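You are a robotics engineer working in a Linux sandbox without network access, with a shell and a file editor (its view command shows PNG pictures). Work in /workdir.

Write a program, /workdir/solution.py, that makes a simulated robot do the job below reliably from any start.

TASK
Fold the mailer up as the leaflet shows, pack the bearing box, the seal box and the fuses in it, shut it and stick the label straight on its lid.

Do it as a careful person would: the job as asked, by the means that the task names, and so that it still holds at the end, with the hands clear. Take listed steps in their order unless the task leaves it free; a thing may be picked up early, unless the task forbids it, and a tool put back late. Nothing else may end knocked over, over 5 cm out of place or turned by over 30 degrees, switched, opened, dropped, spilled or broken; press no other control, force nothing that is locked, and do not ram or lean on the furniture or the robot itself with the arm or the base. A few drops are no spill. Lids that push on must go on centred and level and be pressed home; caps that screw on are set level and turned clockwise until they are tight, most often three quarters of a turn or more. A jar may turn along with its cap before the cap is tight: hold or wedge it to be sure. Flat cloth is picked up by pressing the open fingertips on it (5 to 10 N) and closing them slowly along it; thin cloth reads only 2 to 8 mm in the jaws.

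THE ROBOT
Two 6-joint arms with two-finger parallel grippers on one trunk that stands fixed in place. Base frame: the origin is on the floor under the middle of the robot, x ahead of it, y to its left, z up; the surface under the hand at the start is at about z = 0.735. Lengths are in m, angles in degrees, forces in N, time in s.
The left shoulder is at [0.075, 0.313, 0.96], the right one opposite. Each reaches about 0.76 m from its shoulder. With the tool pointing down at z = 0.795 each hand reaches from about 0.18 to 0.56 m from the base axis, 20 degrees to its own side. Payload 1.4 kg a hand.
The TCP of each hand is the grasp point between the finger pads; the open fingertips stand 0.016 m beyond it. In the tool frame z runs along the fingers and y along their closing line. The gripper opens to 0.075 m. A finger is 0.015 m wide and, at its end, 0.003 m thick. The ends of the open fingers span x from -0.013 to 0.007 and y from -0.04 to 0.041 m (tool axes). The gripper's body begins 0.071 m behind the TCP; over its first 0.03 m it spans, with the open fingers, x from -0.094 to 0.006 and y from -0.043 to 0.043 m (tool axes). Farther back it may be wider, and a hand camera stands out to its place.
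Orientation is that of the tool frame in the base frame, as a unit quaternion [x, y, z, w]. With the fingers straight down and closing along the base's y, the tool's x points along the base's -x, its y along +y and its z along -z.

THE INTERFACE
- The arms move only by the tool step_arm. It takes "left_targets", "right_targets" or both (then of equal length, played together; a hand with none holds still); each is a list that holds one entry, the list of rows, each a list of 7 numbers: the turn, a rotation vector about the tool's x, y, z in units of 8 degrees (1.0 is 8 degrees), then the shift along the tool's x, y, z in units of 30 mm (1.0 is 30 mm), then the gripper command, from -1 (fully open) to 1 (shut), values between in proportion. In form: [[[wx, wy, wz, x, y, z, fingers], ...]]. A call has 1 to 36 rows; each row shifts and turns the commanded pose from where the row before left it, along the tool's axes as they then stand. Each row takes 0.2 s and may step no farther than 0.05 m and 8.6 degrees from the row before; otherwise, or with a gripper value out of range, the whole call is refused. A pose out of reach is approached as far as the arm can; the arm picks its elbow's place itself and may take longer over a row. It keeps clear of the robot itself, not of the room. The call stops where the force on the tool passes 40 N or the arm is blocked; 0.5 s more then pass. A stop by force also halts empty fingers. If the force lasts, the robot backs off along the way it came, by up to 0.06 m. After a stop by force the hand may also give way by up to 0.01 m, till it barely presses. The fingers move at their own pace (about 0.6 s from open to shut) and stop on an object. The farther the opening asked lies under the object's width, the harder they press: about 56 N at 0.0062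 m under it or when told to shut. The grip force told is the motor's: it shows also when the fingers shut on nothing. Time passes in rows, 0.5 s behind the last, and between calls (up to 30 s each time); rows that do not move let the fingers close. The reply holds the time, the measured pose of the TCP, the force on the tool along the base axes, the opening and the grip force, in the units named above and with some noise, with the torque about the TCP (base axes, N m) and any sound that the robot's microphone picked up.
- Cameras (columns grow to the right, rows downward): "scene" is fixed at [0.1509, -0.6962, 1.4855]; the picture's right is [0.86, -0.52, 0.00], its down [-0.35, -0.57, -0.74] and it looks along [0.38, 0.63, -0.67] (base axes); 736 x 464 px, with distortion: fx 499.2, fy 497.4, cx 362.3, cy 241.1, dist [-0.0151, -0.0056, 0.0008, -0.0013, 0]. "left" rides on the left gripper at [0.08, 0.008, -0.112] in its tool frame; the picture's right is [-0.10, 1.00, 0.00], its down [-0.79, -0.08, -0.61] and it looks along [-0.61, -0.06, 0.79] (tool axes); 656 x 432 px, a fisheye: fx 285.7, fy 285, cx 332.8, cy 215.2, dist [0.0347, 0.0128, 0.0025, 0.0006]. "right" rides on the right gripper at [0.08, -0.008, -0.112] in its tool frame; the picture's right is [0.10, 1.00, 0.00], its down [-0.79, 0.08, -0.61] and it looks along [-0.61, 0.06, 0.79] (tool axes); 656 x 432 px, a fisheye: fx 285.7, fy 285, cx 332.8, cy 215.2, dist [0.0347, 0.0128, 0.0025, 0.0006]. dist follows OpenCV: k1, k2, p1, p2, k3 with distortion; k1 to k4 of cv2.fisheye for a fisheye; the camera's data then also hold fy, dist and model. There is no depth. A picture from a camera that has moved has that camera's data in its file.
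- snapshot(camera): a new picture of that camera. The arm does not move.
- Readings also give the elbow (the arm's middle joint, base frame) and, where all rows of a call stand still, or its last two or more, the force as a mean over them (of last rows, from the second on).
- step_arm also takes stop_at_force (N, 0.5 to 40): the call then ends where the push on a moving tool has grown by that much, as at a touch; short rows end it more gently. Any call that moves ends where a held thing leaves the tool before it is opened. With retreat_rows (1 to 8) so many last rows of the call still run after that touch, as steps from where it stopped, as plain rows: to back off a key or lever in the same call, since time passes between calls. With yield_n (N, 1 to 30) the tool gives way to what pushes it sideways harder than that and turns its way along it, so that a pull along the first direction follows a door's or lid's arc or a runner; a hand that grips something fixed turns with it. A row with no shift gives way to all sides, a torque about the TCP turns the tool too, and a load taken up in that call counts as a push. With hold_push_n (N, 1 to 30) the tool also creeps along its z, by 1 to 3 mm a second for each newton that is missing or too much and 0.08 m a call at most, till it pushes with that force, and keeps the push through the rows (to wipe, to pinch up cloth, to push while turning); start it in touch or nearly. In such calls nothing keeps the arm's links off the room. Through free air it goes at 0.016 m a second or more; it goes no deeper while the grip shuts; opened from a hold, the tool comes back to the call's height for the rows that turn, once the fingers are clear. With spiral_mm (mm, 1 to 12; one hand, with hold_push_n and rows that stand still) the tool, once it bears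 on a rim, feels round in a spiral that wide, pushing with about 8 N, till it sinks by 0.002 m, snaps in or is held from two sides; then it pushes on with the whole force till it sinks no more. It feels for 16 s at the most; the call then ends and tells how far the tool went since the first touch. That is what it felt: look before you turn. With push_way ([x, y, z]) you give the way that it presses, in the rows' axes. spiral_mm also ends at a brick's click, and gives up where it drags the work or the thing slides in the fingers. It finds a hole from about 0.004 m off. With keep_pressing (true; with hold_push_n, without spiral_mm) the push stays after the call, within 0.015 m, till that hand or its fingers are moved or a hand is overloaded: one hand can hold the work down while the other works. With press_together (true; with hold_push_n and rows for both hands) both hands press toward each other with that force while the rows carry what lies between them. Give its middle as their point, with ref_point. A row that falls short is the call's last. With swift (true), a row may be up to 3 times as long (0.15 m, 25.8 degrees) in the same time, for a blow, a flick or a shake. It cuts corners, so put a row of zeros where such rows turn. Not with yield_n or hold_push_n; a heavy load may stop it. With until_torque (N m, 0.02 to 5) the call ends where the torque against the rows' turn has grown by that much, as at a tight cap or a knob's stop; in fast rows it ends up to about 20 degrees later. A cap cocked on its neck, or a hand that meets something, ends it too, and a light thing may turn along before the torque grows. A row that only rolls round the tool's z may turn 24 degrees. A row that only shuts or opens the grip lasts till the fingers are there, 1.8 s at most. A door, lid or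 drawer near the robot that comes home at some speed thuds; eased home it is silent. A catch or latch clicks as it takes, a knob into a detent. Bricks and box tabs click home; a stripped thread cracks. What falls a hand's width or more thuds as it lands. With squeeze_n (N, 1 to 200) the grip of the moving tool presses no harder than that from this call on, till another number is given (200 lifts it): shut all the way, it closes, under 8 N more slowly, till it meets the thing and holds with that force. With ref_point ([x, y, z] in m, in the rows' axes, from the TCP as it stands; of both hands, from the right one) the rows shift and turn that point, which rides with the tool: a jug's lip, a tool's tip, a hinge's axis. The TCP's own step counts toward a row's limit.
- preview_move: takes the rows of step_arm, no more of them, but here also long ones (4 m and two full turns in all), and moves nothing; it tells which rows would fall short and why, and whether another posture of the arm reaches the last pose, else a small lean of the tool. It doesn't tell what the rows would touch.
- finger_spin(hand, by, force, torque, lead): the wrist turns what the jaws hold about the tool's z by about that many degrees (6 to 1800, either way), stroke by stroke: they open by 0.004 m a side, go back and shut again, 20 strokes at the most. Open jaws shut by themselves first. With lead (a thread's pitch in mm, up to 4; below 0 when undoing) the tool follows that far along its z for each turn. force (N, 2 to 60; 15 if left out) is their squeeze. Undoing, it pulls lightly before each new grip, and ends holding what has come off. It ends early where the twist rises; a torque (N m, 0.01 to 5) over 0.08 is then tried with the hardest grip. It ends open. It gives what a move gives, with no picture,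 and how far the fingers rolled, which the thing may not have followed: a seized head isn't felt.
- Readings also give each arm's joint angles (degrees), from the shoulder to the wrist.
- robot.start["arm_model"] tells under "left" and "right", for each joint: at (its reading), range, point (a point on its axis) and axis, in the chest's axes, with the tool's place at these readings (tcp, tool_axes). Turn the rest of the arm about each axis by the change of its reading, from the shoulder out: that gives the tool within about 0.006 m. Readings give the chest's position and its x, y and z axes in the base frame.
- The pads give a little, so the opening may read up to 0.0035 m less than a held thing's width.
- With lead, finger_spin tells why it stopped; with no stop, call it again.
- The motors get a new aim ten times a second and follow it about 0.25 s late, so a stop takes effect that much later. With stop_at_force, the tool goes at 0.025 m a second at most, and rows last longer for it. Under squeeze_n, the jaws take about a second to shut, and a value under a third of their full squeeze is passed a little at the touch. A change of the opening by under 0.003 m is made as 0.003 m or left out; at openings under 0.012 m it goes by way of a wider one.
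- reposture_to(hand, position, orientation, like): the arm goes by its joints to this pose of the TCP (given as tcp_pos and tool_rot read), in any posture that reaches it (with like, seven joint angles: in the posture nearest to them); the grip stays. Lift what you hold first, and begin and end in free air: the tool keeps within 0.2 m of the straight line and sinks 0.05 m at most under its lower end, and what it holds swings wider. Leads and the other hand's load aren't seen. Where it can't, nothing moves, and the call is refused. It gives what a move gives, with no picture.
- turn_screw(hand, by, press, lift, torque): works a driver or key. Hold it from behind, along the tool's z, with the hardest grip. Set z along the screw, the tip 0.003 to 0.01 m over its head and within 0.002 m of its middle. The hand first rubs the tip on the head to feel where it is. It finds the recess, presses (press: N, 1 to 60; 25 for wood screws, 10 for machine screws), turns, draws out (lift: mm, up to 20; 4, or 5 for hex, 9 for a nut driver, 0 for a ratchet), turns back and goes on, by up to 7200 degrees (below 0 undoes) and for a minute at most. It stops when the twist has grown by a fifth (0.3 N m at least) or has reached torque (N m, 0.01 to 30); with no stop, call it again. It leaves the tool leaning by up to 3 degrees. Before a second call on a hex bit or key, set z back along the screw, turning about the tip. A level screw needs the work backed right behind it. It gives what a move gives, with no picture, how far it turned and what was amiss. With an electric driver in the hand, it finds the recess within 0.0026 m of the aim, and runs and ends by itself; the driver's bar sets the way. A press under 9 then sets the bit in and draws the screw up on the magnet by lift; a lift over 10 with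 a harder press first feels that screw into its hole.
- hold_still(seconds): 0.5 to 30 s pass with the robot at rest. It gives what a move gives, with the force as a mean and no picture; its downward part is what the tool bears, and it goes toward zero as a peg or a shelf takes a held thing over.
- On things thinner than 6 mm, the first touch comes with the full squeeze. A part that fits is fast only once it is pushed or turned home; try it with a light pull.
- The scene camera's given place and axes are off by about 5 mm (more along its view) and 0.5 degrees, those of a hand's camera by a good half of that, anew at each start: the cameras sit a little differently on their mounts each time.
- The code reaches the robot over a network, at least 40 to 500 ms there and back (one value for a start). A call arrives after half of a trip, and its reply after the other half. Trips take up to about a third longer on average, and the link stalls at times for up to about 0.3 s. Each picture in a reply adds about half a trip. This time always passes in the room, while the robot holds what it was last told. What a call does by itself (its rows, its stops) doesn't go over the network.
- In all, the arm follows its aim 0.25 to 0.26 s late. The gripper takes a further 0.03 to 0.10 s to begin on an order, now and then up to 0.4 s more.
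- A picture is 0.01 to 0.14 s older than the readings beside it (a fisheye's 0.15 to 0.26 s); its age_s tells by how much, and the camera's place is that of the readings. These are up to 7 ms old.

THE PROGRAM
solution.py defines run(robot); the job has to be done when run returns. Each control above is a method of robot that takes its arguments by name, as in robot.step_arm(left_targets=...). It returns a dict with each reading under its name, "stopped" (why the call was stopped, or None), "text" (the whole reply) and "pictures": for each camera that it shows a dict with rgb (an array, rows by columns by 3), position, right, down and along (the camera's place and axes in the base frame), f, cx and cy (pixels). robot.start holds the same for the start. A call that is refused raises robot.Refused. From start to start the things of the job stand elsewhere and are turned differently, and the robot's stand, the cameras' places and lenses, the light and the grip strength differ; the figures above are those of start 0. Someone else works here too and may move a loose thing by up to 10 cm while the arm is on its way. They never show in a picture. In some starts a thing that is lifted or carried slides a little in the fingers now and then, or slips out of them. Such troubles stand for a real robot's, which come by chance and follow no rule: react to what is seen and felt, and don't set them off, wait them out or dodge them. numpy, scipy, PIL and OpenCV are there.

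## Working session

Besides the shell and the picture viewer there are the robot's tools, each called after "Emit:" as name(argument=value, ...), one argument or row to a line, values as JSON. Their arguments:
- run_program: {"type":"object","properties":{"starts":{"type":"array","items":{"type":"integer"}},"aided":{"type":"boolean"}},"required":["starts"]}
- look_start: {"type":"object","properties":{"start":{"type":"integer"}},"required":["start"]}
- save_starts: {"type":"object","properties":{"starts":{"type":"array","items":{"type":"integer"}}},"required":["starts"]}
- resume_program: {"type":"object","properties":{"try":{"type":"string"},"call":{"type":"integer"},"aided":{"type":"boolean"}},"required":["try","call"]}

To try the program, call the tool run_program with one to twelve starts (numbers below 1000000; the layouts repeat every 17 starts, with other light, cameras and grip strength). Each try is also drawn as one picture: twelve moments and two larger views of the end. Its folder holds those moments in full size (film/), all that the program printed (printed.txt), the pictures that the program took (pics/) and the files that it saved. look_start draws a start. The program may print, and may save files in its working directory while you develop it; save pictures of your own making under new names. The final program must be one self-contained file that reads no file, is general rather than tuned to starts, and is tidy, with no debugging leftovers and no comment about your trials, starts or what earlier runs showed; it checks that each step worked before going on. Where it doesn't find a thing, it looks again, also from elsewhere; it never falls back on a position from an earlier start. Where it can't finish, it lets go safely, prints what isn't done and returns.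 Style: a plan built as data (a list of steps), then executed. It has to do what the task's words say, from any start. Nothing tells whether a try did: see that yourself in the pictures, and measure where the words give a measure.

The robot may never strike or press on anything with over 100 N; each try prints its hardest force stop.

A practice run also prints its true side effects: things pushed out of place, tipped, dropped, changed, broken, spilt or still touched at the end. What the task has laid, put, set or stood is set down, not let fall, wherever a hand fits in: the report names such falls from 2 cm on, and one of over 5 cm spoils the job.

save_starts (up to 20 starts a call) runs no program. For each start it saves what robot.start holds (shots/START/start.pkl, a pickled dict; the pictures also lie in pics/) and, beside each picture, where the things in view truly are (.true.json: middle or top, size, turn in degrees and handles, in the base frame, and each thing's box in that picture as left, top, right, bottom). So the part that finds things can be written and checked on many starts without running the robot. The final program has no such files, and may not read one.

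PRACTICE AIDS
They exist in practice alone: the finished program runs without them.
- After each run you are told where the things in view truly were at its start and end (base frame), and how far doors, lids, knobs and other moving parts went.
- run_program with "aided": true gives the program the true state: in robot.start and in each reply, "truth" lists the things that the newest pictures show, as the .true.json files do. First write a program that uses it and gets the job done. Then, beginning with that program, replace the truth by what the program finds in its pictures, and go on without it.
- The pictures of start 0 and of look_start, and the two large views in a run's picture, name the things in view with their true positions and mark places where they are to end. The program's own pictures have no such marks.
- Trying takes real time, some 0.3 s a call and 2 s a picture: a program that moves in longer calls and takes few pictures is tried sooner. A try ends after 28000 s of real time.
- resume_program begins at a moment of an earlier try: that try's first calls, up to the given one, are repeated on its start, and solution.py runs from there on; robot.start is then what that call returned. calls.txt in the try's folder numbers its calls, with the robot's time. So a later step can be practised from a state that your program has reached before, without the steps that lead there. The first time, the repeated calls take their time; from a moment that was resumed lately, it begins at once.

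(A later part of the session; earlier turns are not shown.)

```bash
cd /workdir && cat src/a_geom.py src/b_arm.py src/c_mailer.py
```

```text
import re
from collections import namedtuple
from contextlib import suppress
from dataclasses import dataclass, field, replace
from functools import cached_property, lru_cache, partial
from itertools import product

import cv2
import numpy as np
from scipy.ndimage import gaussian_filter1d
from scipy.optimize import least_squares
from scipy.spatial.distance import cdist
from scipy.spatial.transform import Rotation

HANDS = ("left", "right")
SIDE = {"left": 1, "right": -1}
OTHER = {"left": "right", "right": "left"}


# ---------------------------------------------------------------- geometry

def unit(v):
    v = np.asarray(v, float)
    return v / np.linalg.norm(v, axis=-1, keepdims=True)


def rot(vector):
    return cv2.Rodrigues(np.asarray(vector, float))[0]


def rotvec(R):
    return Rotation.from_matrix(R).as_rotvec() if R[0, 0] + R[1, 1] + R[2, 2] < 0 else _small_rotvec(R)


def _small_rotvec(R):
    v = 0.5 * np.array([R[2, 1] - R[1, 2], R[0, 2] - R[2, 0], R[1, 0] - R[0, 1]])
    s = np.sqrt(v @ v)
    return v if s < 1e-9 else v * np.arctan2(s, 0.5 * (R[0, 0] + R[1, 1] + R[2, 2] - 1)) / s


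def rot_x(degrees):
    return rot([np.radians(degrees), 0, 0])


def rot_y(degrees):
    return rot([0, np.radians(degrees), 0])


def rot_z(degrees):
    return rot([0, 0, np.radians(degrees)])


def sind(degrees):
    return np.sin(np.radians(degrees))


def cosd(degrees):
    return np.cos(np.radians(degrees))


def pose(R=np.eye(3), p=(0, 0, 0)):
    T = np.eye(4)
    T[:3, :3], T[:3, 3] = R, p
    return T


def shift(x, y, z):
    return pose(p=(x, y, z))


def nudge(six):
    """A pose from a rotation vector and a shift."""
    return pose(rot(six[:3]), six[3:])


def six_of(T):
    return np.concatenate([rotvec(T[:3, :3]), T[:3, 3]])


def inverse(T):
    return pose(T[:3, :3].T, -T[:3, :3].T @ T[:3, 3])


def heading(T):
    return np.degrees(np.arctan2(T[1, 0], T[0, 0]))


def carry(T, points):
    return np.asarray(points, float) @ T[:3, :3].T + T[:3, 3]


def between(A, B, t):
    return pose(A[:3, :3] @ rot(t * rotvec(A[:3, :3].T @ B[:3, :3])), A[:3, 3] + t * (B[:3, 3] - A[:3, 3]))


def apart(A, B):
    """Distance and angle in degrees between two poses."""
    return np.linalg.norm(A[:3, 3] - B[:3, 3]), np.degrees(np.linalg.norm(rotvec(A[:3, :3].T @ B[:3, :3])))


def axes(z, x):
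    """The orientation with this z axis and its x axis nearest to the given one."""
    z = unit(z)
    x = unit(x - z * np.dot(x, z))
    return np.column_stack([x, np.cross(z, x), z])


def spread_out(points, count):
    """The indices of the first point and of others that lie as far apart as can be."""
    distances, chosen = cdist(points, points), [0]
    while len(chosen) < count and distances[chosen].min(0).max() > 0:
        chosen.append(distances[chosen].min(0).argmax())
    return chosen


UP = np.array([0, 0, 1.0])
DOWN = np.diag([-1.0, 1.0, -1.0])


# ---------------------------------------------------------------- the arms

JOINTS = [0, 1, 3, 4, 5, 6]
TIP = shift(0, 0, 16)
FULL_OPENING = 75.0
NO_BALLS = np.zeros((0, 4))
LINK_MASSES = np.array([1.4, 1.0, 0.47, 0.4, 0.75])
JOINT_FLEX = np.radians([0, 0.04, 0.0, 0.29, 0.26, 0])
JOINT_PLAY = np.radians([0, 0, 0, 0.09, 0.07, 0])
JOINT_BACKLASH = np.radians([0.13, 0.02, 0, 0.01, 0.02, 0.02])
JOINT_LAG = np.radians([0.14, 0.35, 0.2, 0.32, 0.27, 0.22])
JOINT_STIFFNESS = 1000 * np.array([80, 80, 80, 10.5, 10, 10])
LOAD_FLEX = np.radians([0.035, 0.035, 0.035, 0.28, 0.28, 0.28]) / 1000
STRAIGHT_ELBOW = np.radians(18)
READY_POSTURE = np.radians([25, 35, 80, 55, 90, 0])
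# The errors of an arm: joint offsets, then turn and shift of its camera, then of its base.
ERROR_MEAN = np.r_[np.zeros(12), np.radians([0, -0.9, 0]), 0, 0, 0]
ERROR_SPREAD = np.r_[np.radians([0.6, 0.5, 0.5, 4, 3, 4]), [0.005] * 3, [2.2] * 3,
                     np.radians([0.3, 0.4, 0.1]), 14, 8, 6]


def cross(a, b):
    return a[..., [1, 2, 0]] * b[..., [2, 0, 1]] - a[..., [2, 0, 1]] * b[..., [1, 2, 0]]


class Arm:
    """Kinematics of one arm, as its motors read it and as it truly stands."""

    def __init__(self, start, name):
        model = start["arm_model"][name]
        chest = pose(np.array(start["chest axes"]).T, 1000 * np.array(start["chest position"]))
        self.name = name
        self.at = np.radians(model["at"])[JOINTS]
        self.limits = np.radians(model["range"])[JOINTS]
        self.limits[2, 0] = max(self.limits[2, 0], STRAIGHT_ELBOW)
        self.points = carry(chest, 1000 * np.array(model["point"])[JOINTS])
        self.axes = unit(np.array(model["axis"])[JOINTS] @ chest[:3, :3].T)
        tool = chest @ pose(np.array(model["tool_axes"]).T, 1000 * np.array(model["tcp"]))
        self.tool = pose(Rotation.from_matrix(tool[:3, :3]).as_matrix(), tool[:3, 3]) @ TIP
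        self.errors = ERROR_MEAN.copy()
        self.load = NO_BALLS

    def chain(self, q):
        """The fingertip pose, the joint axes and points on them at these joint angles."""
        R, t = np.eye(3), np.zeros(3)
        joint_axes, points = np.empty((6, 3)), np.empty((6, 3))
        for i in range(6):
            joint_axes[i], points[i] = R @ self.axes[i], R @ self.points[i] + t
            R = R @ rot(self.axes[i] * (q[i] - self.at[i]))
            t = points[i] - R @ self.points[i]
        return pose(R, t) @ self.tool, joint_axes, points

    def sag(self, q):
        T, joint_axes, p = self.chain(q)
        centres = np.array([(p[1] + p[2]) / 2, (p[2] + p[3]) / 2, (p[3] + p[4]) / 2, p[5], carry(T, [-44, 0, -101])])
        moments = np.array([LINK_MASSES[max(j - 1, 0):] @ (centres[max(j - 1, 0):] - p[j]) for j in range(6)])
        torque = 0.00981 * (joint_axes[:, 1] * moments[:, 0] - joint_axes[:, 0] * moments[:, 1])
        return JOINT_FLEX * torque + JOINT_PLAY * np.tanh(torque / 0.05)

    def base(self, errors):
        foot = pose(p=self.points[0])
        return foot @ nudge(errors[12:]) @ inverse(foot)

    def true_pose(self, q):
        return self.base(self.errors) @ self.chain(q + self.errors[:6] + self.sag(q))[0]

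    def leeway(self, q):
        """Degrees left to the nearest joint stop."""
        return np.degrees(np.minimum(q - self.limits[:, 0], self.limits[:, 1] - q).min())

    def _solve(self, T, q, low, high, rounds):
        for _ in range(rounds):
            F, joint_axes, points = self.chain(q)
            miss = np.concatenate([T[:3, 3] - F[:3, 3], 200 * rotvec(T[:3, :3] @ F[:3, :3].T)])
            if miss @ miss < 1e-4:
                break
            J = np.hstack([cross(joint_axes, F[:3, 3] - points), 200 * joint_axes]).T
            step = np.linalg.solve(J.T @ J + 30 * np.eye(6), J.T @ miss)
            q = np.clip(q + step * min(1, 0.4 / np.abs(step).max()), low, high)
        return q, np.sqrt(miss @ miss)

    def read_angles(self, T, q):
        """The joint angles at which the motors read this fingertip pose."""
        return self._solve(T, q, -np.pi, np.pi, 8)[0]

    def angles_for(self, T, q, margin=2.5, rounds=25):
        """Joint readings near q that truly put the fingertips at T, and by how much they miss."""
        goal = inverse(self.base(self.errors)) @ T
        low, high = self.limits[:, 0] + np.radians(margin), self.limits[:, 1] - np.radians(margin)
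        for _ in range(2):
            extra = self.errors[:6] + self.sag(q)
            q, miss = self._solve(goal, q + extra, low + extra, high + extra, rounds)
            q = q - extra
        return q, miss


# ---------------------------------------------------------------- the mailer
# Its frame lies on the table under the middle of the base: u runs to the lid, v to the left.

CARD = 3.0
Panel = namedtuple("Panel", "parent hinge outward corners")


def both_sides(half):
    return half + [(u, -v) for u, v in reversed(half)]


def cut_blank():
    panels = {
        "base": Panel(None, (0, 0), (1, 0), both_sides([(56.5, 93.3), (-56.5, 93.3)])),
        "front wall": Panel("base", (-56.5, 0), (-1, 0), both_sides([(-56.5, 89.85), (-114.7, 89.85)])),
        "back wall": Panel("base", (56.5, 0), (1, 0), both_sides([(114.4, 89.85), (56.5, 89.85)])),
        "lid": Panel("back wall", (114.4, 0), (1, 0), both_sides([(224.2, 82.1), (114.4, 82.1)])),
        "tuck flap": Panel("lid", (224.2, 0), (1, 0), both_sides(
            [(277.5, 56), (274.5, 67), (266.5, 74.7), (255.5, 77.6), (224.2, 77.6)])),
    }
    ear = [(113, 89.85), (111.5, 116.7), (98.2, 142.6), (64, 142.6), (60, 139), (60, 89.85)]
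    wing = [(218.4, 82.1), (203.2, 131.6), (164.5, 131.6), (141.3, 117.2), (129.2, 106.3), (121.1, 95.3), (117, 82.1)]
    for side, sign in SIDE.items():
        for name, parent, corners in (
                ("front ear", "front wall", [(-u, v) for u, v in reversed(ear)]),
                ("back ear", "back wall", ear),
                ("lid wing", "lid", wing),
                ("outer wall", "base", [(58, 93.3), (58, 151.35), (-58, 151.35), (-58, 93.3)]),
                ("wall top", side + " outer wall", [(54.5, 151.35), (54.5, 158.1), (-54.5, 158.1), (-54.5, 151.35)]),
                ("inner wall", side + " wall top", [(54.3, 158.1), (51, 215.2), (-51, 215.2), (-54.3, 158.1)])):
            mirrored = [(u, sign * v) for u, v in corners][::sign]
            panels[f"{side} {name}"] = Panel(parent, (0, mirrored[0][1]), (0, sign), mirrored)
    return panels


PANELS = cut_blank()
CREASES = [name for name in PANELS if name != "base"]


def crease_line(name):
    """A point of a crease and the axis round which it folds up, in the flat blank."""
    panel = PANELS[name]
    return np.array([*panel.hinge, CARD / 2]), np.array([panel.outward[1], -panel.outward[0], 0.0])


def hangs_on(name, crease):
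    return name is not None and (name == crease or hangs_on(PANELS[name].parent, crease))


HANGS_ON = np.array([[hangs_on(name, crease) for crease in CREASES] for name in PANELS])


@dataclass(eq=False)
class Thing:
    """Something that can slide and turn on its support. The doubts tell how well its turn and its place are known."""
    frame: np.ndarray
    doubts: np.ndarray = field(default_factory=lambda: np.array([20.0, 50, 50]), kw_only=True)

    def placed(self, frame):
        return replace(self, frame=frame)

    def changed(self, by):
        return self.placed(self.frame @ pose(rot_z(by[0]), [by[1], by[2], 0]))

    def edge_motion(self, edges):
        turning = np.radians(cross(edges.points - self.frame[:3, 3], edges.normals) @ self.frame[:3, 2])
        return np.column_stack([turning, edges.normals @ self.frame[:3, :2]])

    def is_straight(self, points):
        return True


@dataclass(eq=False)
class Mailer(Thing):
    """Where the mailer stands and how far each crease is folded, in degrees."""
    folds: dict = field(default_factory=lambda: dict.fromkeys(CREASES, 0.0))
    doubts: np.ndarray = field(default_factory=lambda: np.r_[20, 50, 50, [0.3] * len(CREASES)], kw_only=True)
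    bloom = 0.15

    def folded(self, folds):
        return replace(self, folds={**self.folds, **folds})

    def doubting(self, creases, degrees):
        return replace(self, doubts=np.r_[self.doubts[:3], np.where(np.isin(CREASES, list(creases)), degrees, self.doubts[3:])])

    @cached_property
    def panels(self):
        """For each panel, the pose that takes its points from the flat blank to the room."""
        poses = {"base": self.frame}
        for name in CREASES:
            point, axis = crease_line(name)
            R = rot(axis * np.radians(self.folds[name]))
            poses[name] = poses[PANELS[name].parent] @ pose(R, point - R @ point)
        return poses

    def solids(self):
        return {name: Solid(T, PANELS[name].corners, CARD) for name, T in self.panels.items()}

    def changed(self, by):
        return super().changed(by).folded({name: self.folds[name] + more for name, more in zip(CREASES, by[3:])})

    def edge_motion(self, edges):
        folding = [cross(edges.points - carry(self.panels[name], point), edges.normals) @ self.panels[name][:3, :3] @ axis
                   for name, (point, axis) in zip(CREASES, map(crease_line, CREASES))]
        return np.hstack([super().edge_motion(edges), np.radians(folding).T * HANGS_ON[edges.owners]])

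    def is_straight(self, points):
        """The lock tabs and the thumb notch break the edges that they lie on."""
        u, v = points[:, 0], np.abs(points[:, 1])
        return ~((v > 215) & (np.abs(np.abs(u) - 30) < 13) | (u < -114) & (v < 12))

    def paint(self, picture):
        return brown(picture)
```

```bash
cd /workdir && cat src/d_room.py src/e_motion.py src/f_bench.py
```

```text
# ---------------------------------------------------------------- keeping clear of things

Solid = namedtuple("Solid", "pose corners height")


def block(T, length, width, height):
    """A box that stands on the origin of T."""
    return Solid(T, both_sides([(length / 2, width / 2), (-length / 2, width / 2)]), height)


def finger_balls():
    balls = []
    for back, flare, radius in ((2, 5, 1.5), (8, 11, 2.2), (15, 18, 3), (23, 26, 4), (32, 36, 5.3),
                                (42, 50, 7), (53, 80, 9), (66, 104, 11)):
        for x in np.linspace(6 - radius, radius - flare, int(np.ceil((6 + flare) / (5 + 1.5 * radius)))):
            balls.append((x, radius, -back, radius))
    return np.array(balls)


FINGER_BALLS = finger_balls()
PALM_BALLS = np.array(
    [(x, y, -89, 11) for x in np.linspace(-88, -4, 5) for y in np.linspace(-34, 34, 4)]
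    + [(-44, 0, -back, 31) for back in (118, 140, 165)]
    + [(x, 0, -131, 11) for x in (0, 20, 40, 60)] + [(85, 0, -133, 22), (-80, 0, -120, 17)])


def carry_balls(T, balls):
    return np.column_stack([carry(T, balls[:, :3]), balls[:, 3]])


def hand_balls(T, opening, *load):
    """Balls (centre, radius) that fill a hand whose fingertips are at T."""
    finger = FINGER_BALLS + [0, opening / 2, 0, 0]
    return carry_balls(T, np.vstack([finger, finger * [1, -1, 1, 1], PALM_BALLS, *load]))


def arm_balls(arm, q, opening, as_read=False):
    errors = 0 * arm.errors if as_read else arm.errors
    T, joint_axes, (_, shoulder, elbow, wrist, knuckle, _) = arm.chain(q + errors[:6])
    forearm = elbow + rot(joint_axes[2] * np.radians(-35)) @ unit(wrist - elbow) * 80
    links = np.array([(*(shoulder + t * (elbow - shoulder)), 48) for t in (0.25, 0.5, 0.75, 1)]
                     + [(*(forearm + t * (wrist - forearm)), 45) for t in (0, 0.25, 0.5, 0.75, 1)]
                     + [(*knuckle, 40), (*(knuckle + 37 * SIDE[arm.name] * joint_axes[4]), 39),
                        (*carry(T, [-44, 0, -195]), 36)])
    base = arm.base(errors)
    links[:, :3] = carry(base, links[:, :3])
    return np.vstack([hand_balls(base @ T, opening, arm.load), links])


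def ball_gap(a, b):
    return (cdist(a[:, :3], b[:, :3]) - a[:, 3:] - b[:, 3]).min()


class Obstacles:
    def __init__(self, solids):
        self.names = list(solids)
        self.planes = np.zeros((len(solids), 12, 4))
        for planes, (T, corners, height) in zip(self.planes, solids.values()):
            corners = np.array(corners, float)
            normals = unit((np.roll(corners, -1, 0) - corners)[:, ::-1] * [1, -1])
            sides = np.column_stack([normals, np.zeros(len(corners)), -(normals * corners).sum(1)])
            planes[:] = np.vstack([[0, 0, -1, 0], [0, 0, 1, -height], np.resize(sides, (10, 4))]) @ inverse(T)

    def gaps(self, balls, axis=1):
        """How far the balls stay from each solid, or with axis 0 each ball from the solids."""
        beyond = self.planes[..., :3] @ balls[:, :3].T + self.planes[..., 3:]
        over, beside = beyond[:, :2].max(1), beyond[:, 2:].max(1)
        distance = np.hypot(over.clip(0), beside.clip(0)) + np.maximum(over, beside).clip(None, 0)
        return (distance - balls[:, 3]).min(axis)

    def arm_gaps(self, arm, q, opening):
        return np.append(self.gaps(arm_balls(arm, q, opening)), body_gap(arm, q, opening))

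    def hits(self, eye, rays):
        """For each ray from the eye, the first solid that it meets and how far off that is."""
        toward = self.planes[..., :3] @ rays.T + 1e-9
        depths = -(self.planes @ np.append(eye, 1))[..., None] / toward
        enter, leave = np.where(toward < 0, depths, 0).max(1), np.where(toward > 0, depths, np.inf).min(1)
        enter[leave <= enter.clip(0)] = np.inf
        return enter.argmin(0), enter.min(0)


KEEP_OUT = Obstacles({"platform": block(shift(0, 0, 790), 336, 820, 72)})


def body_gap(arm, q, opening):
    """How far the arm stays from the robot's body by the robot's own reckoning, which cuts short any move that touches."""
    return KEEP_OUT.gaps(arm_balls(arm, q, opening, as_read=True))[0]


def find_route(arm, begin, end, opening, obstacles, other_arm):
    """Postures that lead from begin to end, clear of the obstacles and the other arm; None if there are none."""
    def gaps_at(q):
        balls = arm_balls(arm, q, opening)
        return balls[0, :3], np.r_[obstacles.gaps(balls), ball_gap(balls, other_arm) - 15, body_gap(arm, q, opening)]

    def clear(a, b):
        count = 2 + int(np.degrees(np.abs(b - a)) @ [8, 8, 7, 5, 4, 2] / 20)
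        for t in sorted(np.arange(1, count + 1) / count, key=lambda t: t * 7.3 % 1):
            tip, gaps = gaps_at(a + t * (b - a))
            if (gaps < np.min([np.minimum(g - 2 + 0.2 * np.linalg.norm(tip - p), margin) for p, g in ends], axis=0)).any():
                return False
        return True

    def shortened(route):
        skip = next((i for i in range(len(route) - 1, 1, -1) if clear(route[0], route[i])), 1)
        return route[1:] and [route[skip]] + shortened(route[skip:])

    ends, margin = [gaps_at(begin), gaps_at(end)], 22
    if clear(begin, end):
        return [end]
    chance, own, others = np.random.default_rng(0), [[end]], [[begin]]
    for turn, margin in enumerate(np.linspace(22, 8, 500)):
        own, others = others, own
        path, share, by = own[0], 0, [0, 0, 50 + 50 * (turn // 2)]
        if turn >= 6:
            path, share = own[int(len(own) * chance.random() ** 2)], chance.random() ** 3
            by = chance.uniform(0.3, 1) * chance.normal([-20, 70 * SIDE[arm.name], 80], [70, 100, 60])
        via = arm.angles_for(shift(*by) @ arm.true_pose(blend := path[-1] + share * (others[0][0] - path[-1])), blend, rounds=6)[0]
        if clear(path[-1], via):
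            own.append(path + [via])
            for other in sorted(others, key=lambda other: np.linalg.norm(other[-1] - via))[:4]:
                if clear(via, other[-1]):
                    route = own[-1] + other[::-1]
                    return shortened(route if route[0] is begin else route[::-1])
    return None


# ---------------------------------------------------------------- moving the hands

NO_FORCE = np.zeros(3)


class Trouble(Exception):
    """A step did not go as it should."""


class Aim(namedtuple("Aim", "pose opening force pad", defaults=(NO_FORCE, 0))):
    """Where a hand is to be and how it is to push. The pad that pushes lies on side -1 or 1 of the tool's y."""

    @property
    def point(self):
        return carry(self.pose, [0, self.pad * self.opening / 2, 0])

    def moved(self, by):
        return self._replace(pose=shift(*by) @ self.pose)

    def drawn_back(self, by):
        return self._replace(pose=self.pose @ shift(0, 0, -by))

    def opened(self, opening):
        return self._replace(opening=opening)

    def pushing(self, force):
        return self._replace(force=np.array(force, float))

    def toward(self, goal, t):
        return Aim(between(self.pose, goal.pose, t), *(a + t * (b - a) for a, b in zip(self[1:], goal[1:])))


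def aim_in(frame, R, point, opening, force=NO_FORCE, pad=0):
    return Aim(frame @ pose(R, point) @ shift(0, -pad * opening / 2, 0), opening, frame[:3, :3] @ force, pad)


class Hands:
    """Moves the fingertips to true places. The joints are soft, so a push is made by aiming beyond the place."""

    def __init__(self, robot):
        self.robot = robot
        self.reply = robot.start
        self.arms = {hand: Arm(robot.start, hand) for hand in HANDS}
        self.command, self.angles, self.led, self.aims = {}, {}, {}, {}
        self.heading = {hand: np.zeros(6) for hand in HANDS}
        self.adrift, self.clicks = set(HANDS), 0
        for hand in HANDS:
            self.take_readings(hand)

    def read_pose(self, hand):
        R = Rotation.from_quat(self.reply[hand + "_tool_rot"]).as_matrix()
        return pose(R, 1000 * np.array(self.reply[hand + "_tcp_pos"])) @ TIP

    def read_angles(self, hand):
        return self.arms[hand].read_angles(self.read_pose(hand), np.radians(self.reply[hand + "_joint angles"])[JOINTS])

    def opening(self, hand):
        return 1000 * self.reply[hand + "_grip_width"]

    def take_readings(self, hand):
        self.command[hand], self.angles[hand] = self.read_pose(hand), self.read_angles(hand)
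        opening = self.aims[hand].opening if hand in self.aims else self.opening(hand)
        self.aims[hand] = Aim(self.arms[hand].true_pose(self.angles[hand]), opening)

    def torque(self, hand):
        q = self.read_angles(hand)
        return JOINT_STIFFNESS * (self.arms[hand].read_angles(self.command[hand], q) - q - JOINT_LAG * self.heading[hand])

    def link_angles(self, hand):
        return self.read_angles(hand) - self.give(hand, self.torque(hand))

    def state(self, hand):
        """Where the hand truly is and how it pushes."""
        q, aim, weight = self.link_angles(hand), self.aims[hand], 1 / (JOINT_STIFFNESS * JOINT_LAG)
        force = np.linalg.lstsq(self.levers(hand, q, aim) * weight[:, None], self.torque(hand) * weight, rcond=None)[0]
        return Aim(self.arms[hand].true_pose(q), self.opening(hand), force, aim.pad)

    def levers(self, hand, q, aim):
        T, joint_axes, points = self.arms[hand].chain(q)
        return cross(joint_axes, aim._replace(pose=T).point - points)

    def give(self, hand, torque):
        """How far the links stay behind their motors."""
        return LOAD_FLEX * torque + JOINT_BACKLASH * np.clip(self.heading[hand] + torque / 400, -1, 1)

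    def lead(self, hand, q, aim):
        """The pose to command for this aim. A push is eased where the arm would count as blocked or as meeting the body."""
        arm, torque = self.arms[hand], self.levers(hand, q, aim) @ aim.force
        for share in 0.96 ** np.arange(40):
            self.led[hand] = (q + JOINT_LAG * self.heading[hand] + share * torque / JOINT_STIFFNESS
                              + self.give(hand, share * torque))
            command = arm.chain(self.led[hand])[0]
            distance, angle = apart(command, arm.chain(q)[0])
            if not aim.force.any() or (distance < min(24 + 4.9 * share * np.linalg.norm(aim.force), 135) and angle < 24
                                       and body_gap(arm, self.led[hand], aim.opening) > 5):
                break
        return command

    def row(self, hand, q, aim):
        self.heading[hand] = np.clip(self.heading[hand] + (q - self.angles[hand]) / np.radians(0.1), -1, 1)
        command = self.lead(hand, q, aim)
        step = TIP @ inverse(self.command[hand]) @ command @ inverse(TIP)
        turn, slide = np.degrees(rotvec(step[:3, :3])), step[:3, 3]
        share = 1 / max(1, np.linalg.norm(turn) / 8.4, np.linalg.norm(slide) / 48)
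        self.command[hand] = self.command[hand] @ inverse(TIP) @ nudge(share * np.r_[np.radians(turn), slide]) @ TIP
        self.angles[hand], self.aims[hand] = q, aim
        return np.r_[share * turn / 8, share * slide / 30, np.clip(1 - 2 * aim.opening / FULL_OPENING, -1, 1)].tolist()

    def send(self, tracks, **options):
        """Makes one call, and gives how many of its rows were run."""
        rows, beliefs = [], [(dict(self.command), dict(self.angles), dict(self.aims))]
        for entries in zip(*tracks.values()):
            rows.append([self.row(hand, *entry) for hand, entry in zip(tracks, entries)])
            beliefs.append((dict(self.command), dict(self.angles), dict(self.aims)))
        try:
            self.reply = self.robot.step_arm(**{hand + "_targets": [list(own)] for hand, own in zip(tracks, zip(*rows))}, **options)
        except self.robot.Refused as refusal:
            self.command, self.angles, self.aims = beliefs[0]
            raise Trouble(str(refusal)) from None
        self.clicks += self.reply["text"].count("click")
        cut = re.search(r"(?:stopped in|out of reach.*?) row (\d+)", self.reply["text"])
        if cut:
            self.command, self.angles, self.aims = beliefs[int(cut[1])]
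            self.adrift.update(HANDS)
        return int(cut[1]) if cut else len(rows)

    def play(self, tracks, **options):
        """Runs lists of (joint angles, aim), one entry for each row. It goes on where card slips off the pads."""
        total, done = max(map(len, tracks.values())), 0
        while done < total:
            rows = range(done, min(done + 36, total))
            done += self.send({hand: [track[min(i, len(track) - 1)] for i in rows] for hand, track in tracks.items()}, **options)
            if stopped := self.reply["stopped"]:
                total, tracks = max(total, done + 3), {hand: [(self.angles[hand], self.aims[hand])] for hand in HANDS} | tracks
                self.adrift.update(HANDS)
                for hand in HANDS:
                    self.take_readings(hand)
                if "left the tool" not in stopped or any(len(arm.load) for arm in self.arms.values()):
                    raise Trouble(stopped)
            elif "out of reach" in self.reply["text"]:
                raise Trouble("a place was out of reach")

    def anchor(self, hand):
        """After a stop the commanded pose is known only roughly. Naming it outright makes it exact again."""
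        tcp = self.command[hand] @ inverse(TIP)
        with suppress(self.robot.Refused):
            self.reply = self.robot.reposture_to(hand=hand, position=(tcp[:3, 3] / 1000).tolist(), like=self.reply[hand + "_joint angles"],
                                                 orientation=Rotation.from_matrix(tcp[:3, :3]).as_quat().tolist())
            self.adrift.discard(hand)

    def move(self, pace=10, squeeze=None, **ways):
        """Leads each hand straight through its aims, by about pace mm a row; two hands keep in step."""
        tracks = {hand: [(self.angles[hand], self.aims[hand])] for hand in ways}
        for leg in range(max(map(len, ways.values()))):
            ends = {hand: (tracks[hand][-1][1], way[min(leg, len(way) - 1)]) for hand, way in ways.items()}
            count = int(np.ceil(max(max(*np.divide(apart(a.pose, b.pose), (pace, min(pace, 6))), 0.5,
                                        np.linalg.norm(a.force - b.force) / 4, abs(a.opening - b.opening) / (1.5 * pace))
                                    for a, b in ends.values())))
            for hand, (begin, end) in ends.items():
                for i in range(1, count + 1):
                    aim = begin.toward(end, i / count)
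                    q, miss = self.arms[hand].angles_for(aim.pose, tracks[hand][-1][0])
                    if miss > 8:
                        raise Trouble(f"the {hand} hand cannot reach its aim")
                    tracks[hand].append((q, aim))
        self.play({hand: track[1:] for hand, track in tracks.items()}, **({"squeeze_n": squeeze} if squeeze else {}))

    def swing(self, hand, postures, goal):
        """Leads a hand by its joints through free air. The jaws move only at the end."""
        arm, track = self.arms[hand], []
        for a, b in zip([self.angles[hand], *postures], postures):
            distance, angle = apart(arm.chain(a)[0], arm.chain(b)[0])
            count = int(np.ceil(max(distance / 36, angle / 7, np.degrees(np.abs(b - a).max()) / 7, 0.5)))
            shares = np.cumsum([0.5] + [1] * (count - 1) + [0.4, 0.1, 0])
            track += [a + (b - a) * share / shares[-1] for share in shares]
        on_the_way = goal.opened(self.aims[hand].opening)
        self.play({hand: [(q, on_the_way) for q in track[:-4]] + [(q, goal) for q in track[-4:]]})
        if hand in self.adrift:
            self.anchor(hand)

    def wait(self, seconds):
        self.reply = self.robot.hold_still(seconds=seconds)


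# ---------------------------------------------------------------- the bench

TABLE = 735.0
TABLE_MIDDLE = shift(400, -50, TABLE)
ROBOT_SOLIDS = {"table": block(shift(600, 0, TABLE - 50), 1200, 3000, 50),
                "platform": block(shift(0, 0, 800), 296, 820, 52),
                "column": block(shift(-60, 0, 850), 200, 260, 900)}
# Where things may be till they are found.
UNSEEN_SOLIDS = {"low things": block(shift(600, 0, TABLE), 1200, 3000, 85),
                 "tall things": block(shift(760, 0, TABLE), 400, 3000, 400)}


def tool(hand, yaw=0, out=0, back=0):
    """Fingers down and turned inward by yaw; the hand then leans out to its own side and back to the robot."""
    return rot_y(-back) @ rot_x(-SIDE[hand] * out) @ rot_z(-SIDE[hand] * yaw) @ DOWN


class Bench:
    """The hands and what is known of the things before them."""

    def __init__(self, robot):
        self.robot = robot
        self.hands = Hands(robot)
        self.scene_errors = np.zeros(6)
        self.chance = np.random.default_rng(0)
        self.mailer = Mailer(TABLE_MIDDLE)
        self.pieces = {}
        self.unseen = dict(UNSEEN_SOLIDS)
        self.table_edge = self.label_lean = None
        self.pictures, self.sightings = [], []
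        self.fixed, self.locked = set(), set()

    def solids(self, *but):
        solids = {**ROBOT_SOLIDS, **self.unseen}
        for thing in (self.mailer, *self.pieces.values()):
            solids.update(thing.solids())
        return {name: solid for name, solid in solids.items() if name not in but}

    def expect(self, folds):
        self.mailer = self.mailer.folded(folds).doubting([name for name in folds if name not in self.fixed and "wall top" not in name], 4)

    def balls(self, hand):
        return arm_balls(self.hands.arms[hand], self.hands.angles[hand], self.hands.aims[hand].opening)

    def posture(self, hand, T, margin=2.5):
        return self.hands.arms[hand].angles_for(T, READY_POSTURE * [-SIDE[hand], 1, 1, 1, 1, 1], margin)

    def ease(self, hand, aim, obstacles):
        """How freely a hand takes up an aim: the least of its gaps in mm and of the leeway of its joints in degrees."""
        arm, (q, miss) = self.hands.arms[hand], self.posture(hand, aim.pose)
        gaps = obstacles.arm_gaps(arm, q, aim.opening) + 7 * np.isin([*obstacles.names, "body"], ["table", "board", "base"])
        return min(gaps.min(), arm.leeway(q) - 2) - miss

    def go(self, hand, aim):
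        """Takes a hand through free air to this aim."""
        hands = self.hands
        if max(*apart(aim.pose, hands.aims[hand].pose), abs(aim.opening - hands.aims[hand].opening)) < 0.5:
            return
        end, miss = self.posture(hand, aim.pose)
        opening = max(aim.opening, hands.aims[hand].opening)
        route = miss < 8 and find_route(hands.arms[hand], hands.angles[hand], end, opening,
                                        Obstacles(self.solids()), self.balls(OTHER[hand]))
        if not route:
            raise Trouble(f"the {hand} hand finds no way to its aim")
        hands.swing(hand, route, aim)

    def lead(self, hand, *aims, pace=5, squeeze=None):
        self.hands.move(pace, squeeze, **{hand: list(aims)})

    def glance(self, *cameras):
        """Makes sure that the mailer is still in its place."""
        mailer = self.mailer
        fit = fit_thing(take_pictures(self, *cameras), replace(mailer, doubts=np.r_[1, 3, 3, mailer.doubts[3:] / 2]), 8)
        if fit.count < 0.55 * (fit.expected - 20):
            raise Trouble("the mailer has moved")
        self.mailer = replace(fit.thing, doubts=mailer.doubts)

    def aim(self, R, point, opening=0, force=NO_FORCE, pad=0):
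        return aim_in(self.mailer.frame, R, point, opening, force, pad)
```

```bash
cd /workdir && cat src/g_camera.py
```

```text
# ---------------------------------------------------------------- pictures

def given_camera(data):
    R = Rotation.from_matrix(np.array([data["right"], data["down"], data["along"]]).T).as_matrix()
    return pose(R, 1000 * np.array(data["position"]))


class Picture:
    """A picture whose colours are told against the green of the table. What the balls hide is left out."""

    def __init__(self, data, camera, balls):
        self.camera, self.fisheye, self.lens = camera, data["model"] == "fisheye", np.array(data["dist"])
        self.focal, self.middle = np.array([data["f"], data["fy"]]), np.array([data["cx"], data["cy"]])
        self.colours = colours = cv2.GaussianBlur(data["rgb"].astype(np.float32), (0, 0), 0.8)
        red, green, blue = np.log(colours + 12).transpose(2, 0, 1)
        shades = np.array([np.log(colours.mean(2) + 12), 0.6 * (red - green) - 0.8 * (blue - green),
                           -0.8 * (red - green) - 0.6 * (blue - green)])
        light, warmth, green = shades
        table = (light > 4.1) & (np.abs(warmth - 0.02) < 0.15) & (np.abs(green - 0.13) < 0.075)
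        usual = np.median(shades[:, table], axis=1) if table.any() else np.float32([5, 0, 0.09])
        self.light, self.warmth, self.green = shades - usual[:, None, None]
        hidden = cv2.dilate(np.uint8(colours.max(2) < 9), np.ones((7, 7)))
        for x, y, z, radius in np.column_stack([carry(inverse(camera), balls[:, :3]), balls[:, 3]]):
            if z > radius:
                frame = axes([x, y, z], [1, 0, 0])
                rim = [x, y, z] + (radius + 2) * np.column_stack([cosd(RIM), sind(RIM)]) @ frame[:, :2].T
                cv2.fillPoly(hidden, [self.project(rim, np.eye(4)).clip(-4000, 4000).astype(np.int32)], 1)
        self.clear = np.float32(1 - hidden)

    def project(self, points, camera=None):
        x, y, z = np.moveaxis(carry(inverse(self.camera if camera is None else camera), points), -1, 0)
        k = self.lens
        if self.fisheye:
            r = np.hypot(x, y) + 1e-9
            angle = np.arctan2(r, z)
            scale = angle * np.polyval([*k[3::-1], 1], angle ** 2) / r
            x, y = x * scale, y * scale
        else:
            x, y = (x / z.clip(1)).clip(-1.3, 1.3), (y / z.clip(1)).clip(-1.3, 1.3)
            r2 = x * x + y * y
            scale = np.polyval([k[4], k[1], k[0], 1], r2) + 2 * k[2] * y + 2 * k[3] * x
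            x, y = x * scale + k[3] * r2, y * scale + k[2] * r2
        return np.stack([x, y], -1) * self.focal + self.middle

    def sample(self, image, points):
        return read_pixels(image, self.project(points))


RIM = np.arange(0, 360, 30)


def read_pixels(image, pixels):
    grid = np.float32(pixels).reshape(-1, pixels.shape[-2], 2)
    return cv2.remap(image, grid, None, cv2.INTER_LINEAR).reshape(pixels.shape[:-1])


def level_grid(frame, reach, cell, height=0):
    steps = np.arange(-reach, reach + 1) * cell
    return carry(frame, np.stack(np.meshgrid(steps, steps, height, indexing="ij"), -1)[:, :, 0])


def patches(picture, core):
    """The largest patches round a core of pixels, out to where their colour is half gone, with any print filled in."""
    def mean_colour(mask):
        total = cv2.blur(np.dstack([picture.colours, np.ones_like(mask)]) * mask[..., None], (13, 13))
        return total[..., :3] / (total[..., 3:] + 1e-6)

    near = cv2.dilate(np.float32(core), np.ones((7, 7)))
    inside, outside = mean_colour(np.float32(core)), mean_colour(1 - near)
    mask = core | (near * ((picture.colours - (inside + outside) / 2) * (inside - outside)).sum(2) > 0)
    mask = cv2.morphologyEx(np.uint8(mask), cv2.MORPH_CLOSE, np.ones((9, 9)))
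    paint = np.zeros(mask.shape, np.float32)
    for rim in sorted(cv2.findContours(mask, cv2.RETR_EXTERNAL, cv2.CHAIN_APPROX_SIMPLE)[0], key=cv2.contourArea)[-8:]:
        cv2.fillPoly(paint, [cv2.convexHull(rim)], 1)
    return cv2.GaussianBlur(paint, (0, 0), 0.8)


def brown(picture):
    return picture.warmth / 0.3 - 2 * (np.abs(picture.green + 0.04) - 0.15).clip(0)


def white(picture):
    paint = np.minimum(-picture.green / 0.07, 2 * np.exp(picture.light) - 1).clip(0, 1)
    return cv2.morphologyEx(np.minimum(paint, 1.2 - brown(picture)), cv2.MORPH_CLOSE, np.ones((5, 5)))


def slate(picture):
    return np.minimum(2 - 2 * np.exp(picture.light), 0.5 - picture.warmth / 0.1).clip(0, 1)


Kind = namedtuple("Kind", "size paint")
KINDS = {"bearing box": Kind((55, 55, 19), lambda picture: patches(picture, picture.warmth < -0.28)),
         "seal box": Kind((44, 44, 28), lambda picture: patches(picture, picture.green > 0.28)),
         "fuses": Kind((62, 30, 22), lambda picture: patches(picture, picture.green < -0.33)),
         "board": Kind((150, 260, 9), brown),
         "feeder": Kind((112, 112, 75), slate),
         "label": Kind((80, 60, 0.2), white),
         "leaflet": Kind((3, 425, 310), white)}
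ITEMS = ("bearing box", "seal box", "fuses")


@dataclass(eq=False)
class Piece(Thing):
    """A thing in the shape of a box that stands on its frame."""
    name: str
    size: tuple = None
    bloom = 0.6

    def __post_init__(self):
        self.size = self.size or KINDS[self.name].size

    def solids(self):
        return {self.name: block(self.frame, *self.size)}

    def paint(self, picture):
        return KINDS[self.name].paint(picture)


class Leaflet(Piece):
    """It leans away from the robot, and only its foot stands out against the table."""

    def solids(self):
        return {self.name: block(self.frame @ pose(rot_y(25)), *self.size)}

    def is_straight(self, points):
        return points[:, 2] < 70


# ---------------------------------------------------------------- fitting shapes to pictures

Edges = namedtuple("Edges", "points normals owners outline")
EDGE_STEP = 6.0
CAMERA_DOUBT = np.r_[np.radians([0.2] * 3), [1.0] * 3]
LOOSE_CAMERA = np.r_[np.radians([5] * 3), [25.0] * 3]


class Fit(namedtuple("Fit", "thing count expected cameras certainty")):
    """A thing as found, with the count of points of its outline that showed and of those that should have."""

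    @property
    def share(self):
        return self.count / max(self.expected, 1)


@lru_cache
def prism_edges(corners, height):
    """Points on the edges of a prism, each with the normals of the two faces that meet there."""
    corners = np.column_stack([corners, np.zeros(len(corners))])
    ends, up = np.roll(corners, -1, 0), np.array([0, 0, 1.0])
    sides, rows = unit(np.cross(ends - corners, up)), []
    for a, b, side, before in zip(corners, ends, sides, np.roll(sides, 1, 0)):
        for begin, end, face in ((a, b, -up), (a + height * up, b + height * up, up), (a, a + height * up, before)):
            count = int(np.linalg.norm(end - begin) / EDGE_STEP + 0.3)
            rows += [(begin + (end - begin) * (i + 0.5) / count, side, face) for i in range(count)]
    return np.array(rows).transpose(1, 0, 2)


def visible_edges(thing, eye, only=None, others=None):
    """The edges that show from the eye: the outline of the thing, and those between its differently lit parts."""
    solids, rows = thing.solids(), []
    for owner, (name, (T, corners, height)) in enumerate(solids.items()):
        if only is None or name in only:
            points, one, two = prism_edges(tuple(corners), height)
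            rays = points - carry(inverse(T), eye)
            a, b = (rays * one).sum(1, keepdims=True), (rays * two).sum(1, keepdims=True)
            shown = (a * b < 0)[:, 0] & thing.is_straight(points)
            normals = unit(np.abs(b) * one + np.abs(a) * two) @ T[:3, :3].T
            rows.append(np.column_stack([carry(T, points), normals, np.full(len(points), owner)])[shown])
    rows = np.vstack(rows)
    points, normals, owners = np.maximum(rows[:, :3], [-np.inf, -np.inf, TABLE + CARD / 2]), rows[:, 3:6], np.int_(rows[:, 6])
    solids = {**solids, **(others or {})}
    behind, depth = Obstacles(solids).hits(eye, unit(points + 2.6 * normals - eye))
    faces = np.array([solid.pose[:3, 2] for solid in solids.values()])
    outline = np.isinf(depth) | (behind >= len(solids) - len(others or {}))
    shown = (depth > np.linalg.norm(points - eye, axis=1) - 4) & (outline | (np.abs(faces @ faces.T)[owners, behind] < 0.85))
    return Edges(points[shown], normals[shown], owners[shown], outline[shown])


def edge_offsets(picture, paint, camera, edges, reach):
    """How far outward of each edge the picture shows it (nan if not at all), pixels to a mm, and whether it is in view."""
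    pixels = picture.project(edges.points, camera)
    outward = picture.project(edges.points + edges.normals, camera) - pixels
    scale = np.linalg.norm(outward, axis=1) + 1e-9
    radius = np.clip(reach * scale, 2.5, 45)[:, None]
    steps = np.arange(-int(radius.max()) - 5, int(radius.max()) + 5.1, 0.5)
    lines = pixels[:, None] + steps[:, None] * (outward / scale[:, None])[:, None]
    along = (outward / scale[:, None])[:, None, ::-1] * [1, -1]
    colour, light = (sum(read_pixels(image, lines + k * along) for k in (-1.5, 0, 1.5)) / 3 for image in (paint, picture.light))
    clear = read_pixels(picture.clear, lines) > 0.99
    profile = np.where(edges.outline[:, None], colour, 3 * light)
    slope, drop = -gaussian_filter1d(profile, 1.5, axis=1, order=1), profile[:, :-16] - profile[:, 16:]
    inner = (np.abs(slope[:, 8:-8]) > 0.045) & (colour[:, :-16] > 0.5) & (colour[:, 16:] > 0.5)
    slope = np.where(edges.outline[:, None], slope, np.abs(slope))
    before, here, after = slope[:, 7:-9], slope[:, 8:-8], slope[:, 9:-7]
    likely = (np.where(edges.outline[:, None], (drop > 0.45) & (colour[:, :-16] > 0.55), inner) & (here > before) & (here >= after)
              & clear[:, :-16] & clear[:, 16:] & (np.abs(steps[8:-8]) <= radius))
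    best = np.arange(len(pixels)), np.argmax(likely * here * (1 - 0.4 * np.abs(steps[8:-8]) / radius), axis=1)
    bend = np.where(likely[best], (before - 2 * here + after)[best], np.nan)
    middle = len(steps) // 2
    return ((steps[8:-8][best[1]] + 0.25 * (before - after)[best] / bend) / scale, scale,
            clear[:, middle - 10:middle + 11].all(1))


def fit_thing(pictures, guess, reach=20, camera_doubt=CAMERA_DOUBT, others=None):
    """Moves a thing, its loose parts and a little the cameras, till its edges lie on those in the pictures."""
    paints = [guess.paint(picture) for picture in pictures]
    doubts = np.concatenate([guess.doubts] + [np.append(camera_doubt, guess.bloom)] * len(pictures))
    own, change = len(guess.doubts), np.zeros(len(doubts))

    def state():
        return guess.changed(change[:own]), [p.camera @ nudge(by[:6]) for p, by in zip(pictures, change[own:].reshape(-1, 7))]

    for reach in [*np.geomspace(reach, 2.5, 3 + int(reach / 7)), 2.5]:
        (thing, cameras), rows = state(), []
        for i, (picture, paint, camera) in enumerate(zip(pictures, paints, cameras)):
            edges = visible_edges(thing, camera[:3, 3], others=others)
            if len(edges.points):
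                offsets, scale, in_view = edge_offsets(picture, paint, camera, edges, reach)
                normals, J = edges.normals @ camera[:3, :3], np.zeros((len(offsets), len(doubts)))
                J[:, :own] = thing.edge_motion(edges)
                J[:, own + 7 * i:own + 7 * i + 7] = np.column_stack(
                    [cross(normals, carry(inverse(camera), edges.points)), -normals, edges.outline / scale])
                noise = np.hypot(0.5 / scale, np.where(edges.outline, 0.4, 1.5))
                rows.append(np.column_stack([offsets, noise, edges.outline & in_view, J]))
        rows = np.vstack([np.zeros((0, 3 + len(doubts))), *rows])
        expected, rows = rows[:, 2].sum(), rows[np.isfinite(rows[:, 0])]
        (offsets, noise, counted), J, step = rows[:, :3].T, rows[:, 3:], np.zeros(len(doubts))
        for width in reach * np.array([1, 0.5, 0.25, 0.25]):
            weights = 1 / (noise ** 2 + (width / 3) ** 2) / (1 + ((offsets - J @ step) / np.maximum(width, 1.5 * noise)) ** 2) ** 2
            certainty = J.T @ (J * weights[:, None])
            step = np.linalg.solve(certainty + np.diag(doubts ** -2), J.T @ (weights * offsets) - change / doubts ** 2)
        change += step
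    count = (counted * (np.abs(offsets - J @ step) < 3 * noise)).sum()
    thing, cameras = state()
    return Fit(thing, count, expected, cameras, certainty)


def search_thing(pictures, guess, reach, turn, margin=8):
    """The guess, shifted and turned on the table to where its outline suits the pictures best."""
    cell, views = margin / 2, []
    for picture in pictures:
        edges = visible_edges(guess, picture.camera[:3, 3])
        points = [carry(inverse(guess.frame), edges.points + side * edges.normals)[edges.outline] for side in (-margin, margin)]
        views.append((picture, np.vstack(points), np.repeat([1, -1], edges.outline.sum())))
    radius = int(max(np.hypot(*points[:, :2].T).max() for _, points, _ in views) / cell) + 1
    turns, reach = np.linspace(-turn, turn, 1 + 2 * int(np.ceil(turn * radius / 150))), int(reach / cell)
    scores = np.zeros((len(turns), 2 * reach + 1, 2 * reach + 1))
    for picture, points, signs in views:
        paint = (guess.paint(picture).clip(0, 1) - 0.5) * picture.clear
        eye = carry(inverse(guess.frame), picture.camera[:3, 3])
        levels = 30 * np.round(points[:, 2] / 30)
        points = points + (points - eye) * np.clip((levels - points[:, 2]) / (points[:, 2] - eye[2]), -0.15, 0.15)[:, None]
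        for level in np.unique(levels):
            layer = picture.sample(paint, level_grid(guess.frame, reach + radius, cell, level))
            for score, angle in zip(scores, turns):
                cells = np.round(points[levels == level] @ rot_z(angle).T / cell).clip(-radius, radius).astype(int) + radius
                pattern = np.zeros((2 * radius + 1, 2 * radius + 1), np.float32)
                np.add.at(pattern, (cells[:, 0], cells[:, 1]), signs[levels == level])
                score += cv2.matchTemplate(layer, pattern, cv2.TM_CCORR)
    k, i, j = np.unravel_index(scores.argmax(), scores.shape)
    return guess.placed(guess.frame @ pose(rot_z(turns[k]), [(i - reach) * cell, (j - reach) * cell, 0]))
```

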